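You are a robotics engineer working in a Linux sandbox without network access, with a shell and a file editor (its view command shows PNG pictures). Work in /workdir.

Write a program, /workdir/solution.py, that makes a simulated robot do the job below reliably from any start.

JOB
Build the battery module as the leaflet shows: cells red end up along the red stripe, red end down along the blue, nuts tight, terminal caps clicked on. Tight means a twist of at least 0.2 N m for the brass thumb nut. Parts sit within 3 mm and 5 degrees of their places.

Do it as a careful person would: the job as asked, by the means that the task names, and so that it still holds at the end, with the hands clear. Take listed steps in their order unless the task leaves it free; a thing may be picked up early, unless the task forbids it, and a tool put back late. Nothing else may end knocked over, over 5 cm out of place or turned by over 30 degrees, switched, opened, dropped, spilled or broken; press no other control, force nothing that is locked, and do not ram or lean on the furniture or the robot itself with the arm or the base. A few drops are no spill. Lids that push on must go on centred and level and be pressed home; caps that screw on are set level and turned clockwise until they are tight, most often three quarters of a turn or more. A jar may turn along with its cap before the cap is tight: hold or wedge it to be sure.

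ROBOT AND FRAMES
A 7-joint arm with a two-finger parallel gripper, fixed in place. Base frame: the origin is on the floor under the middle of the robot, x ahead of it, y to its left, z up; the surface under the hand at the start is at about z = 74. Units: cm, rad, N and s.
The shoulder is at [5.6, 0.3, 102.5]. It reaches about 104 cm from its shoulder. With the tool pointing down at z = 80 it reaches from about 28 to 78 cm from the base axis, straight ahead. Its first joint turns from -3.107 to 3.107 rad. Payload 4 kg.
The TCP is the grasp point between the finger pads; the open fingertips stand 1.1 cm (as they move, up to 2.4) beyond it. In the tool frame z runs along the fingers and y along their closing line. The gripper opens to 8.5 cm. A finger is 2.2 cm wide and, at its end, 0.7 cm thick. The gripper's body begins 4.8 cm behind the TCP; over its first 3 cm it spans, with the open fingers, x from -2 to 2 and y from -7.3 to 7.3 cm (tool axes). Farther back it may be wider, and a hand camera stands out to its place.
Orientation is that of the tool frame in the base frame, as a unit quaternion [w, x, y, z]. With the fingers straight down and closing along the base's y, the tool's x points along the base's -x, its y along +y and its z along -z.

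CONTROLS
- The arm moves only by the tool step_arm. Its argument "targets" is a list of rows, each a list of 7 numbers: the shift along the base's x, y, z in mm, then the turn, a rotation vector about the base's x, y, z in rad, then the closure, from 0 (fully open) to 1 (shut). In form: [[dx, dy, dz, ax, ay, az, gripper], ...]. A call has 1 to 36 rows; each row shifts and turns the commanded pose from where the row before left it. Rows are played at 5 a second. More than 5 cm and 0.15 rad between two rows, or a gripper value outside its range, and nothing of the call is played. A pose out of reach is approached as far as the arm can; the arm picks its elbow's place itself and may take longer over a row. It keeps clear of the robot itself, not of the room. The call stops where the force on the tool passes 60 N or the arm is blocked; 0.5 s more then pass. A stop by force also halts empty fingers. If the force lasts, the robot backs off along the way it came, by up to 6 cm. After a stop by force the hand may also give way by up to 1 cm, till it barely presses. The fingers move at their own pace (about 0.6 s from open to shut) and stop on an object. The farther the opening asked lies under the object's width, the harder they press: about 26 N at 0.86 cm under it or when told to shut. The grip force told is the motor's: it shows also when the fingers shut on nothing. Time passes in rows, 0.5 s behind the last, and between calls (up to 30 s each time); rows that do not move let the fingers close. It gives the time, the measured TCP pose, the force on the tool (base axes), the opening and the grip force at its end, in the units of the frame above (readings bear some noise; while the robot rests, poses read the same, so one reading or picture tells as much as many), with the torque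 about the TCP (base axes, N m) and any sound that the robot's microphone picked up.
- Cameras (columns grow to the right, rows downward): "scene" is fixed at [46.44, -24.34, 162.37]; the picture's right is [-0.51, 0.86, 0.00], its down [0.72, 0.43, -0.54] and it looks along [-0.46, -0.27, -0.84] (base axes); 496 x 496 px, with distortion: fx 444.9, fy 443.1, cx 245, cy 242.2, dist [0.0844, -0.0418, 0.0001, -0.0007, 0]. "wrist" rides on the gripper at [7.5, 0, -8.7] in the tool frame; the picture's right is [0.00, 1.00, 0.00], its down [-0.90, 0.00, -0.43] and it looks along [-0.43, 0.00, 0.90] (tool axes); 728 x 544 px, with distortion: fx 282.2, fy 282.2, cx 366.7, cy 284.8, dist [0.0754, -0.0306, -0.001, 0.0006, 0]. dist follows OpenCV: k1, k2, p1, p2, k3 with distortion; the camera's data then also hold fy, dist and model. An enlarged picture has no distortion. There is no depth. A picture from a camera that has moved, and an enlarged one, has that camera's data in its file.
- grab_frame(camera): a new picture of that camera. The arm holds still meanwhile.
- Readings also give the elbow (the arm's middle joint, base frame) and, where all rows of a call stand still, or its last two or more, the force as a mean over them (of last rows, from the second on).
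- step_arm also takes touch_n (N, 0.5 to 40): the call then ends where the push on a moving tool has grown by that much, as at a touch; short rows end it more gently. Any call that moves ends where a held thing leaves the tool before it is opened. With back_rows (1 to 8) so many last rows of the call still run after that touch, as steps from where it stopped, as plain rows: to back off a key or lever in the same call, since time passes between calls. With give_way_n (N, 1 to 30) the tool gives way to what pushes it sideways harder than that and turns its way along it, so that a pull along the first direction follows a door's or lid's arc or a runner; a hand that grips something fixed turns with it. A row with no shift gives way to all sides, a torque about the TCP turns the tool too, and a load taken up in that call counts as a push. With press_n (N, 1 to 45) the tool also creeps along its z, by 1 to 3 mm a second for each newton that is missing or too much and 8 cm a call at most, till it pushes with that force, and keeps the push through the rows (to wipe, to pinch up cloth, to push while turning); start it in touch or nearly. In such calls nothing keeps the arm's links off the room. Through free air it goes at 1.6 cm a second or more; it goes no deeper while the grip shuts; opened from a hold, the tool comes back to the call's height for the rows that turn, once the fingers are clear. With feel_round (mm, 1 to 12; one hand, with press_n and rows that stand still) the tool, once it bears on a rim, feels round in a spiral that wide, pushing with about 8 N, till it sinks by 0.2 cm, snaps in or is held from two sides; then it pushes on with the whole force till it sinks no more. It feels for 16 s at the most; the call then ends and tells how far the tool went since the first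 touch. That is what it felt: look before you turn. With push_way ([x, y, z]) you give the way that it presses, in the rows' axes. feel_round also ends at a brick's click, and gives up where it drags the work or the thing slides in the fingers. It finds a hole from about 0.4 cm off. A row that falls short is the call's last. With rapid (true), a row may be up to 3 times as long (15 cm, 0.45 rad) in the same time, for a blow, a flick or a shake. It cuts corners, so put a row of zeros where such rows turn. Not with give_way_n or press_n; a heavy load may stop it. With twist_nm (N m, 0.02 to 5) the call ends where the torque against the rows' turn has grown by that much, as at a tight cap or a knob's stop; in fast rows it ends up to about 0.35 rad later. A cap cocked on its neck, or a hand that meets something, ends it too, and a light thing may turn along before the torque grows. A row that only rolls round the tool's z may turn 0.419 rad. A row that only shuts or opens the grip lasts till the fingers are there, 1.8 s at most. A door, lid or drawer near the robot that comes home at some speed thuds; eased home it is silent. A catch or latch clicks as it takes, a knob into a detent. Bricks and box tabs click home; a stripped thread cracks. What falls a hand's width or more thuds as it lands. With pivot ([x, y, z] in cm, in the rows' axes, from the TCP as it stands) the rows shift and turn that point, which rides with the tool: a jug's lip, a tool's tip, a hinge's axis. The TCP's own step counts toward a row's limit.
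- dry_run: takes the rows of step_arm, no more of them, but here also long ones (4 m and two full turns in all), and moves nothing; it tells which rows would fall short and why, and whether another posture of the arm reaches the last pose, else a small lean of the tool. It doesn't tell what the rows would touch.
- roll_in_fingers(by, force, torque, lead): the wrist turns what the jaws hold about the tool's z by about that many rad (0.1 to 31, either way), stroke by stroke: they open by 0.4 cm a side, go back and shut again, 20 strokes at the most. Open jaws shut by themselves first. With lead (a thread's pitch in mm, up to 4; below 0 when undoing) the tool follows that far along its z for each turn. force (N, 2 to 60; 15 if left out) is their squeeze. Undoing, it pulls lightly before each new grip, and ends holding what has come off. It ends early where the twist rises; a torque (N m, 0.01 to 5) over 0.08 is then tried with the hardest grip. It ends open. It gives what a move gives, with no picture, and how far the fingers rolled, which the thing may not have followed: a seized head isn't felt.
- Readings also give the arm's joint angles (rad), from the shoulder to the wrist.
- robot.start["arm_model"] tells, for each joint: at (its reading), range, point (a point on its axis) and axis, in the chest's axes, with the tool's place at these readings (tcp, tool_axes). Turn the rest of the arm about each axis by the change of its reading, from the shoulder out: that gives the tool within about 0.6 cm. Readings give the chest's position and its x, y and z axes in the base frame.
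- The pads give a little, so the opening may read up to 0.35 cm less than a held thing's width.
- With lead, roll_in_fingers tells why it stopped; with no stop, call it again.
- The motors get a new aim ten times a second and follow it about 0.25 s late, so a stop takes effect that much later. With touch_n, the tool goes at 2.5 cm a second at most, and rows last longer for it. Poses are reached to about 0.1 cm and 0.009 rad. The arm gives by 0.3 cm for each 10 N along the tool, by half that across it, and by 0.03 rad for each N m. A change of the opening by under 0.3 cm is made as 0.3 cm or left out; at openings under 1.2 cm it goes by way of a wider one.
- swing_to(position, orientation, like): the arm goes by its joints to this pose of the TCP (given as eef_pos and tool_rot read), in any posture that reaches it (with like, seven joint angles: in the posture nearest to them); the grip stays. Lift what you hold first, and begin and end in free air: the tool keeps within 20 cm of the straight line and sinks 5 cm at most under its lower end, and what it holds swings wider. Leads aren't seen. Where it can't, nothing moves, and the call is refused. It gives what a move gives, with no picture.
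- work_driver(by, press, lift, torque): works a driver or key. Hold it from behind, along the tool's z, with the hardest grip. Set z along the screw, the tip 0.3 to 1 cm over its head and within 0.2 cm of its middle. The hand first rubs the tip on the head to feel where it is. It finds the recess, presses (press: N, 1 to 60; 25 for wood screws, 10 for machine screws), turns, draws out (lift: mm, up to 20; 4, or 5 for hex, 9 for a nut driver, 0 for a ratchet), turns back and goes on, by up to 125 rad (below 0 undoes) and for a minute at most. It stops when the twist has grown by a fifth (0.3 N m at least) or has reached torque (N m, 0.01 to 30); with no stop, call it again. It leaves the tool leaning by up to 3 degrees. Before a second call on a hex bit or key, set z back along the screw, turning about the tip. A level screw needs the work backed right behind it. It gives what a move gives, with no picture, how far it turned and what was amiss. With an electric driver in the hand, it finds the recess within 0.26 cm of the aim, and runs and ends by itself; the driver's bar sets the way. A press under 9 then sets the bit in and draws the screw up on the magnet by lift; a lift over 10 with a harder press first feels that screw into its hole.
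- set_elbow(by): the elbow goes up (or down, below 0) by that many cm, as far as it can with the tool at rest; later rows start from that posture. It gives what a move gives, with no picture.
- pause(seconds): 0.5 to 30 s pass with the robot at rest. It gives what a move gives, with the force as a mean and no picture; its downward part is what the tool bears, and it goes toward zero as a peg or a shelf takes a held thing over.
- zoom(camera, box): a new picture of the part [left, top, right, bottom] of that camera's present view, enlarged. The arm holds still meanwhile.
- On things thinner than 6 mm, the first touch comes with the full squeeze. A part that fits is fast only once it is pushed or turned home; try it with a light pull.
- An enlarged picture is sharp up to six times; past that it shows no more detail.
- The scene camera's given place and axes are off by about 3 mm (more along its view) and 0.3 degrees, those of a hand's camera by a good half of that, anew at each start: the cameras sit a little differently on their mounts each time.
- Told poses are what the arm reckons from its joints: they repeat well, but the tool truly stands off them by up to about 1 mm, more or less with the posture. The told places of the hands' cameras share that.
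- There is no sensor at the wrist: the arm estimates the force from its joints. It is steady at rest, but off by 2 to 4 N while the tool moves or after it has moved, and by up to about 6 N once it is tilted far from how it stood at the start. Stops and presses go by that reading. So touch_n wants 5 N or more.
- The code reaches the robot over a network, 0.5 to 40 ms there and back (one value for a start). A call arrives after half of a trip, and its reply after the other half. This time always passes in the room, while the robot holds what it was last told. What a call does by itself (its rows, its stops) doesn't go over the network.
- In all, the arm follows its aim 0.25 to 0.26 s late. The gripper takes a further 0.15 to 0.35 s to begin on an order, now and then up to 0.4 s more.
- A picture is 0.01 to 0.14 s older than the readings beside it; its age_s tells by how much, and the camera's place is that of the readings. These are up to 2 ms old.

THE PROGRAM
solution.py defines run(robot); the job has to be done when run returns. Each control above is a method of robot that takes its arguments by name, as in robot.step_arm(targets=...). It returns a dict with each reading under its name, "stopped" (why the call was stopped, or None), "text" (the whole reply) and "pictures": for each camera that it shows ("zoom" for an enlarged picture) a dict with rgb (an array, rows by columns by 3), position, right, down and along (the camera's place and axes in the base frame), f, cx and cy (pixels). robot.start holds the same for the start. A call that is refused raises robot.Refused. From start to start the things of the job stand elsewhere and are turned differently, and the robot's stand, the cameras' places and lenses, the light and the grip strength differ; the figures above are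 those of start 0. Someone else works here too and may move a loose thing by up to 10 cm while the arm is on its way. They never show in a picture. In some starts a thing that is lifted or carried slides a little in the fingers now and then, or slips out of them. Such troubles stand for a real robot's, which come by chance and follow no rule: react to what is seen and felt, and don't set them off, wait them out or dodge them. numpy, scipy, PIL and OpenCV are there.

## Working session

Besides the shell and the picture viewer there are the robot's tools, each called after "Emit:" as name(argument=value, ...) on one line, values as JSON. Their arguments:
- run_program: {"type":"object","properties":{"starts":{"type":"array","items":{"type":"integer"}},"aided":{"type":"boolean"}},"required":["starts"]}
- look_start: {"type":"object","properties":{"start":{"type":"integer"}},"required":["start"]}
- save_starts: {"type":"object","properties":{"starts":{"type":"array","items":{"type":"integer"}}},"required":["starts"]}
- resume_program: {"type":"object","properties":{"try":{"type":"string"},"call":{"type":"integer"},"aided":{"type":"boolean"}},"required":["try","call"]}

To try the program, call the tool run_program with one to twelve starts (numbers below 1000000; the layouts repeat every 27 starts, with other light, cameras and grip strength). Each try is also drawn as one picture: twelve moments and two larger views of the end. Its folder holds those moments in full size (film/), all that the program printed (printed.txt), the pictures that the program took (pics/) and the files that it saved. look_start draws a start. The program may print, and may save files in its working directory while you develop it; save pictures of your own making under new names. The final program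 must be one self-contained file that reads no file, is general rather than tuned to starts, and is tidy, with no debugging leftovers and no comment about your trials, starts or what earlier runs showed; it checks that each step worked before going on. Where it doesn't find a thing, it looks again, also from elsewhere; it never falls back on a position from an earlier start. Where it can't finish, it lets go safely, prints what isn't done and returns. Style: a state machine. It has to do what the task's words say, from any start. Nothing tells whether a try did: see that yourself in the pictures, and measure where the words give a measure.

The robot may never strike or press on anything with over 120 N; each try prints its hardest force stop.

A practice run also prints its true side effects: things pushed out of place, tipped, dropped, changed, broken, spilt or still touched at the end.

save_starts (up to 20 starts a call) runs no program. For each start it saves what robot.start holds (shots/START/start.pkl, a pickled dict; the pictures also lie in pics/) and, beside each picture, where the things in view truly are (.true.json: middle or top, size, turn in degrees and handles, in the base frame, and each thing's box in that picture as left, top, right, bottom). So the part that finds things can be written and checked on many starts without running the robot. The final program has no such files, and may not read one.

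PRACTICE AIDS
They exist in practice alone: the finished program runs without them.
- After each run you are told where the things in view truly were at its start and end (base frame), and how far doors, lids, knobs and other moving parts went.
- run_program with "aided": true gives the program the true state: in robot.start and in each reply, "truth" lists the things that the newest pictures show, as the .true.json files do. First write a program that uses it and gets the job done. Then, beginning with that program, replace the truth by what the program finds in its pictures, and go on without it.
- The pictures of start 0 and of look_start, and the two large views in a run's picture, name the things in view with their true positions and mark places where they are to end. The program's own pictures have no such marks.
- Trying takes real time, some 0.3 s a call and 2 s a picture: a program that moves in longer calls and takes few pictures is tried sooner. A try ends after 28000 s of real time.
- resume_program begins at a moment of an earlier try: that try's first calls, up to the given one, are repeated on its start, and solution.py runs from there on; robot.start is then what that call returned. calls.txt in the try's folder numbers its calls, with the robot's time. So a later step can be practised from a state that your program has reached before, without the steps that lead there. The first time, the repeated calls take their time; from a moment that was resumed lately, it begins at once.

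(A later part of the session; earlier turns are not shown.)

```bash
cd /workdir && md5sum solution.py out/final_045.py && END=1 python dev/t_check.py runs/045_start{496,497,498,499,500,501,502,503,504,505}; for s in 496 497 500 501 503 505; do echo "== $s"; cat runs/045_start$s/printed.txt; grep -inE "thud|left the tool|crack" runs/045_start$s/calls.txt | cut -c1-200; done; sed -n 1,5p runs/045_start496/calls.txt | cut -c1-200
```

```text
e3bdd64de0c4a7422e923caba81caca8  solution.py
e3bdd64de0c4a7422e923caba81caca8  out/final_045.py
== 496
Setback in bring: stopped in row 13: the held thing left the tool; the commanded pose is now the measured one
The module is built.
== 497
Setback in align: the part has shifted in the fingers
Setback in take: the part is not between the fingers
The module is built.
== 500
Setback in take: stopped in row 5: the held thing left the tool; the commanded pose is now the measured one
The module is built.
== 501
Setback in align: the part has shifted in the fingers
The module is built.
== 503
Setback in take: the part is not between the fingers
The module is built.
== 505
Setback in set_down: stopped in row 22: the held thing left the tool; the commanded pose is now the measured one
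The module is built.
1 1.0 s step_arm
2 8.5 s swing_to
3 9.2 s step_arm
4 9.2 s grab_frame
5 14.8 s step_arm
```

View /workdir/out/m.png

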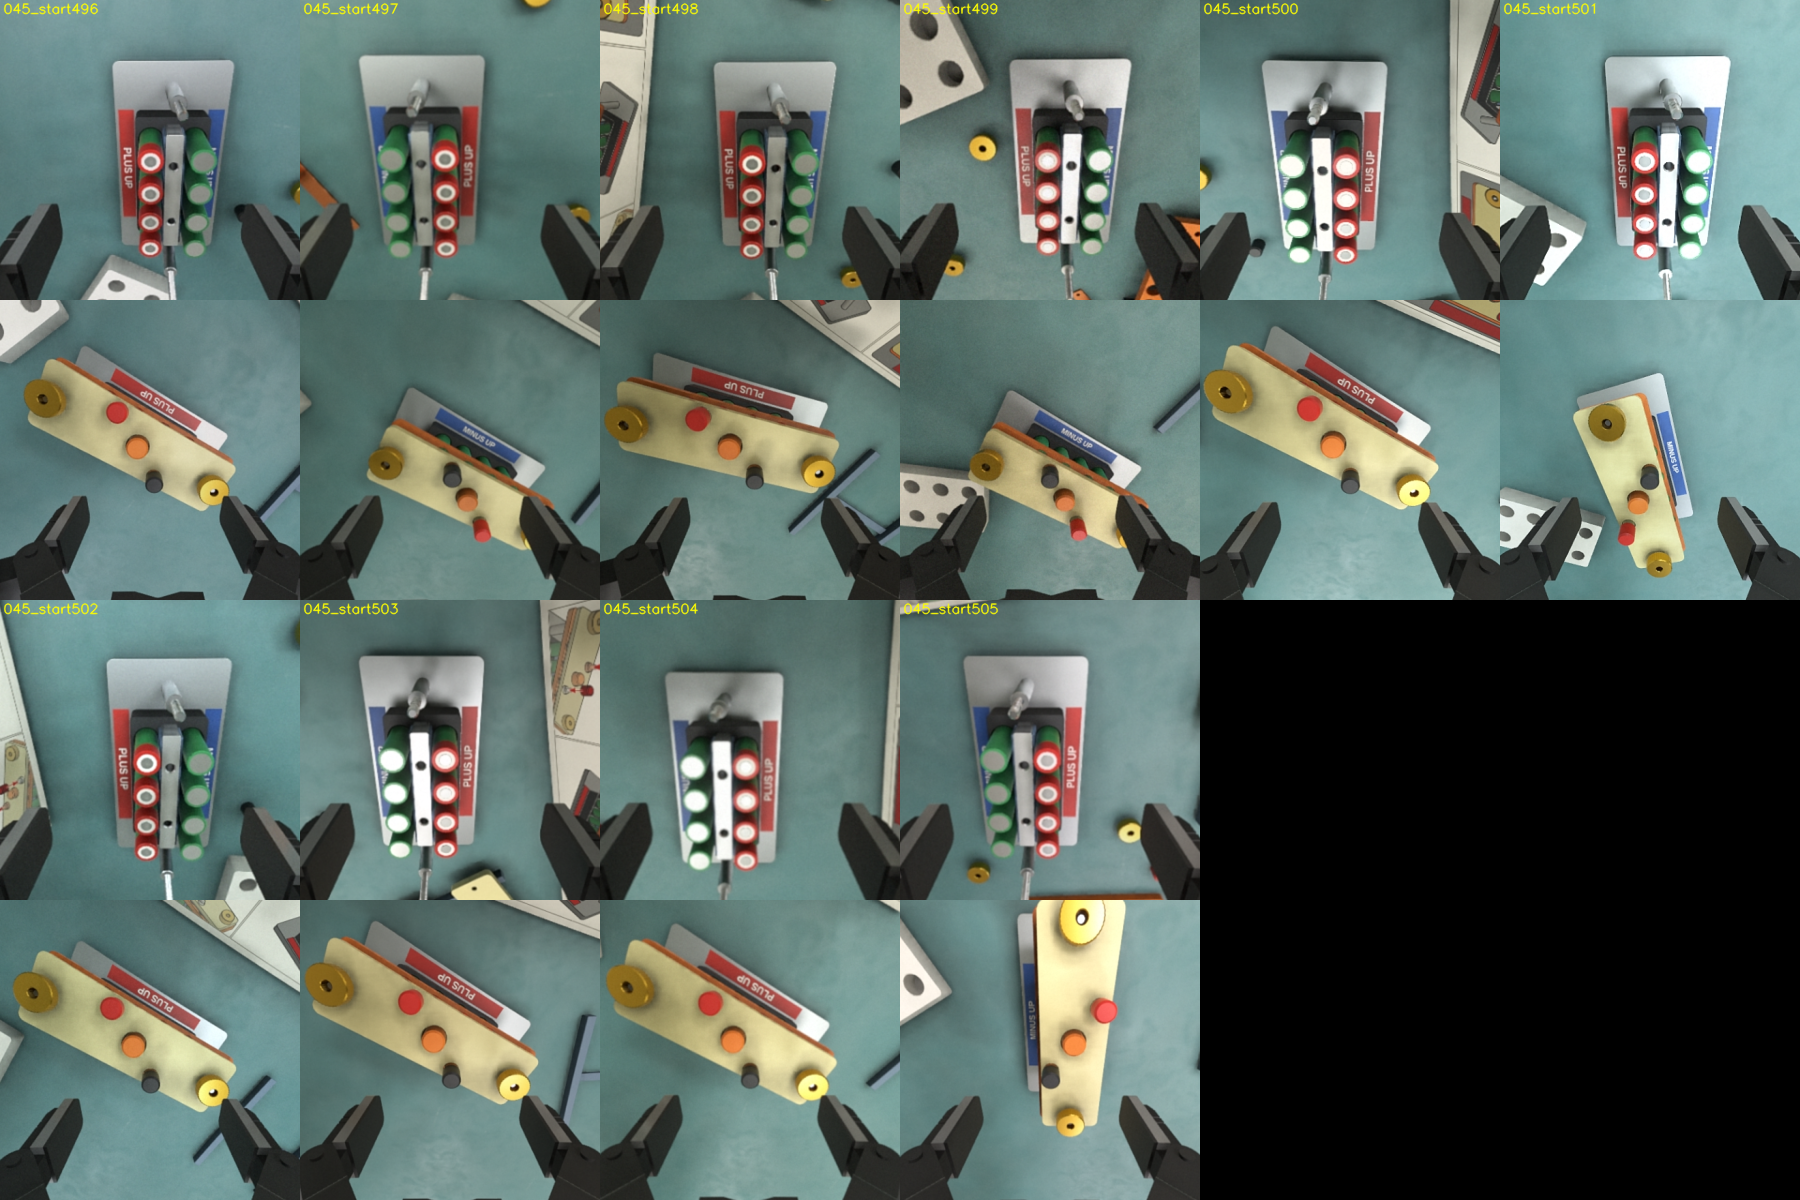

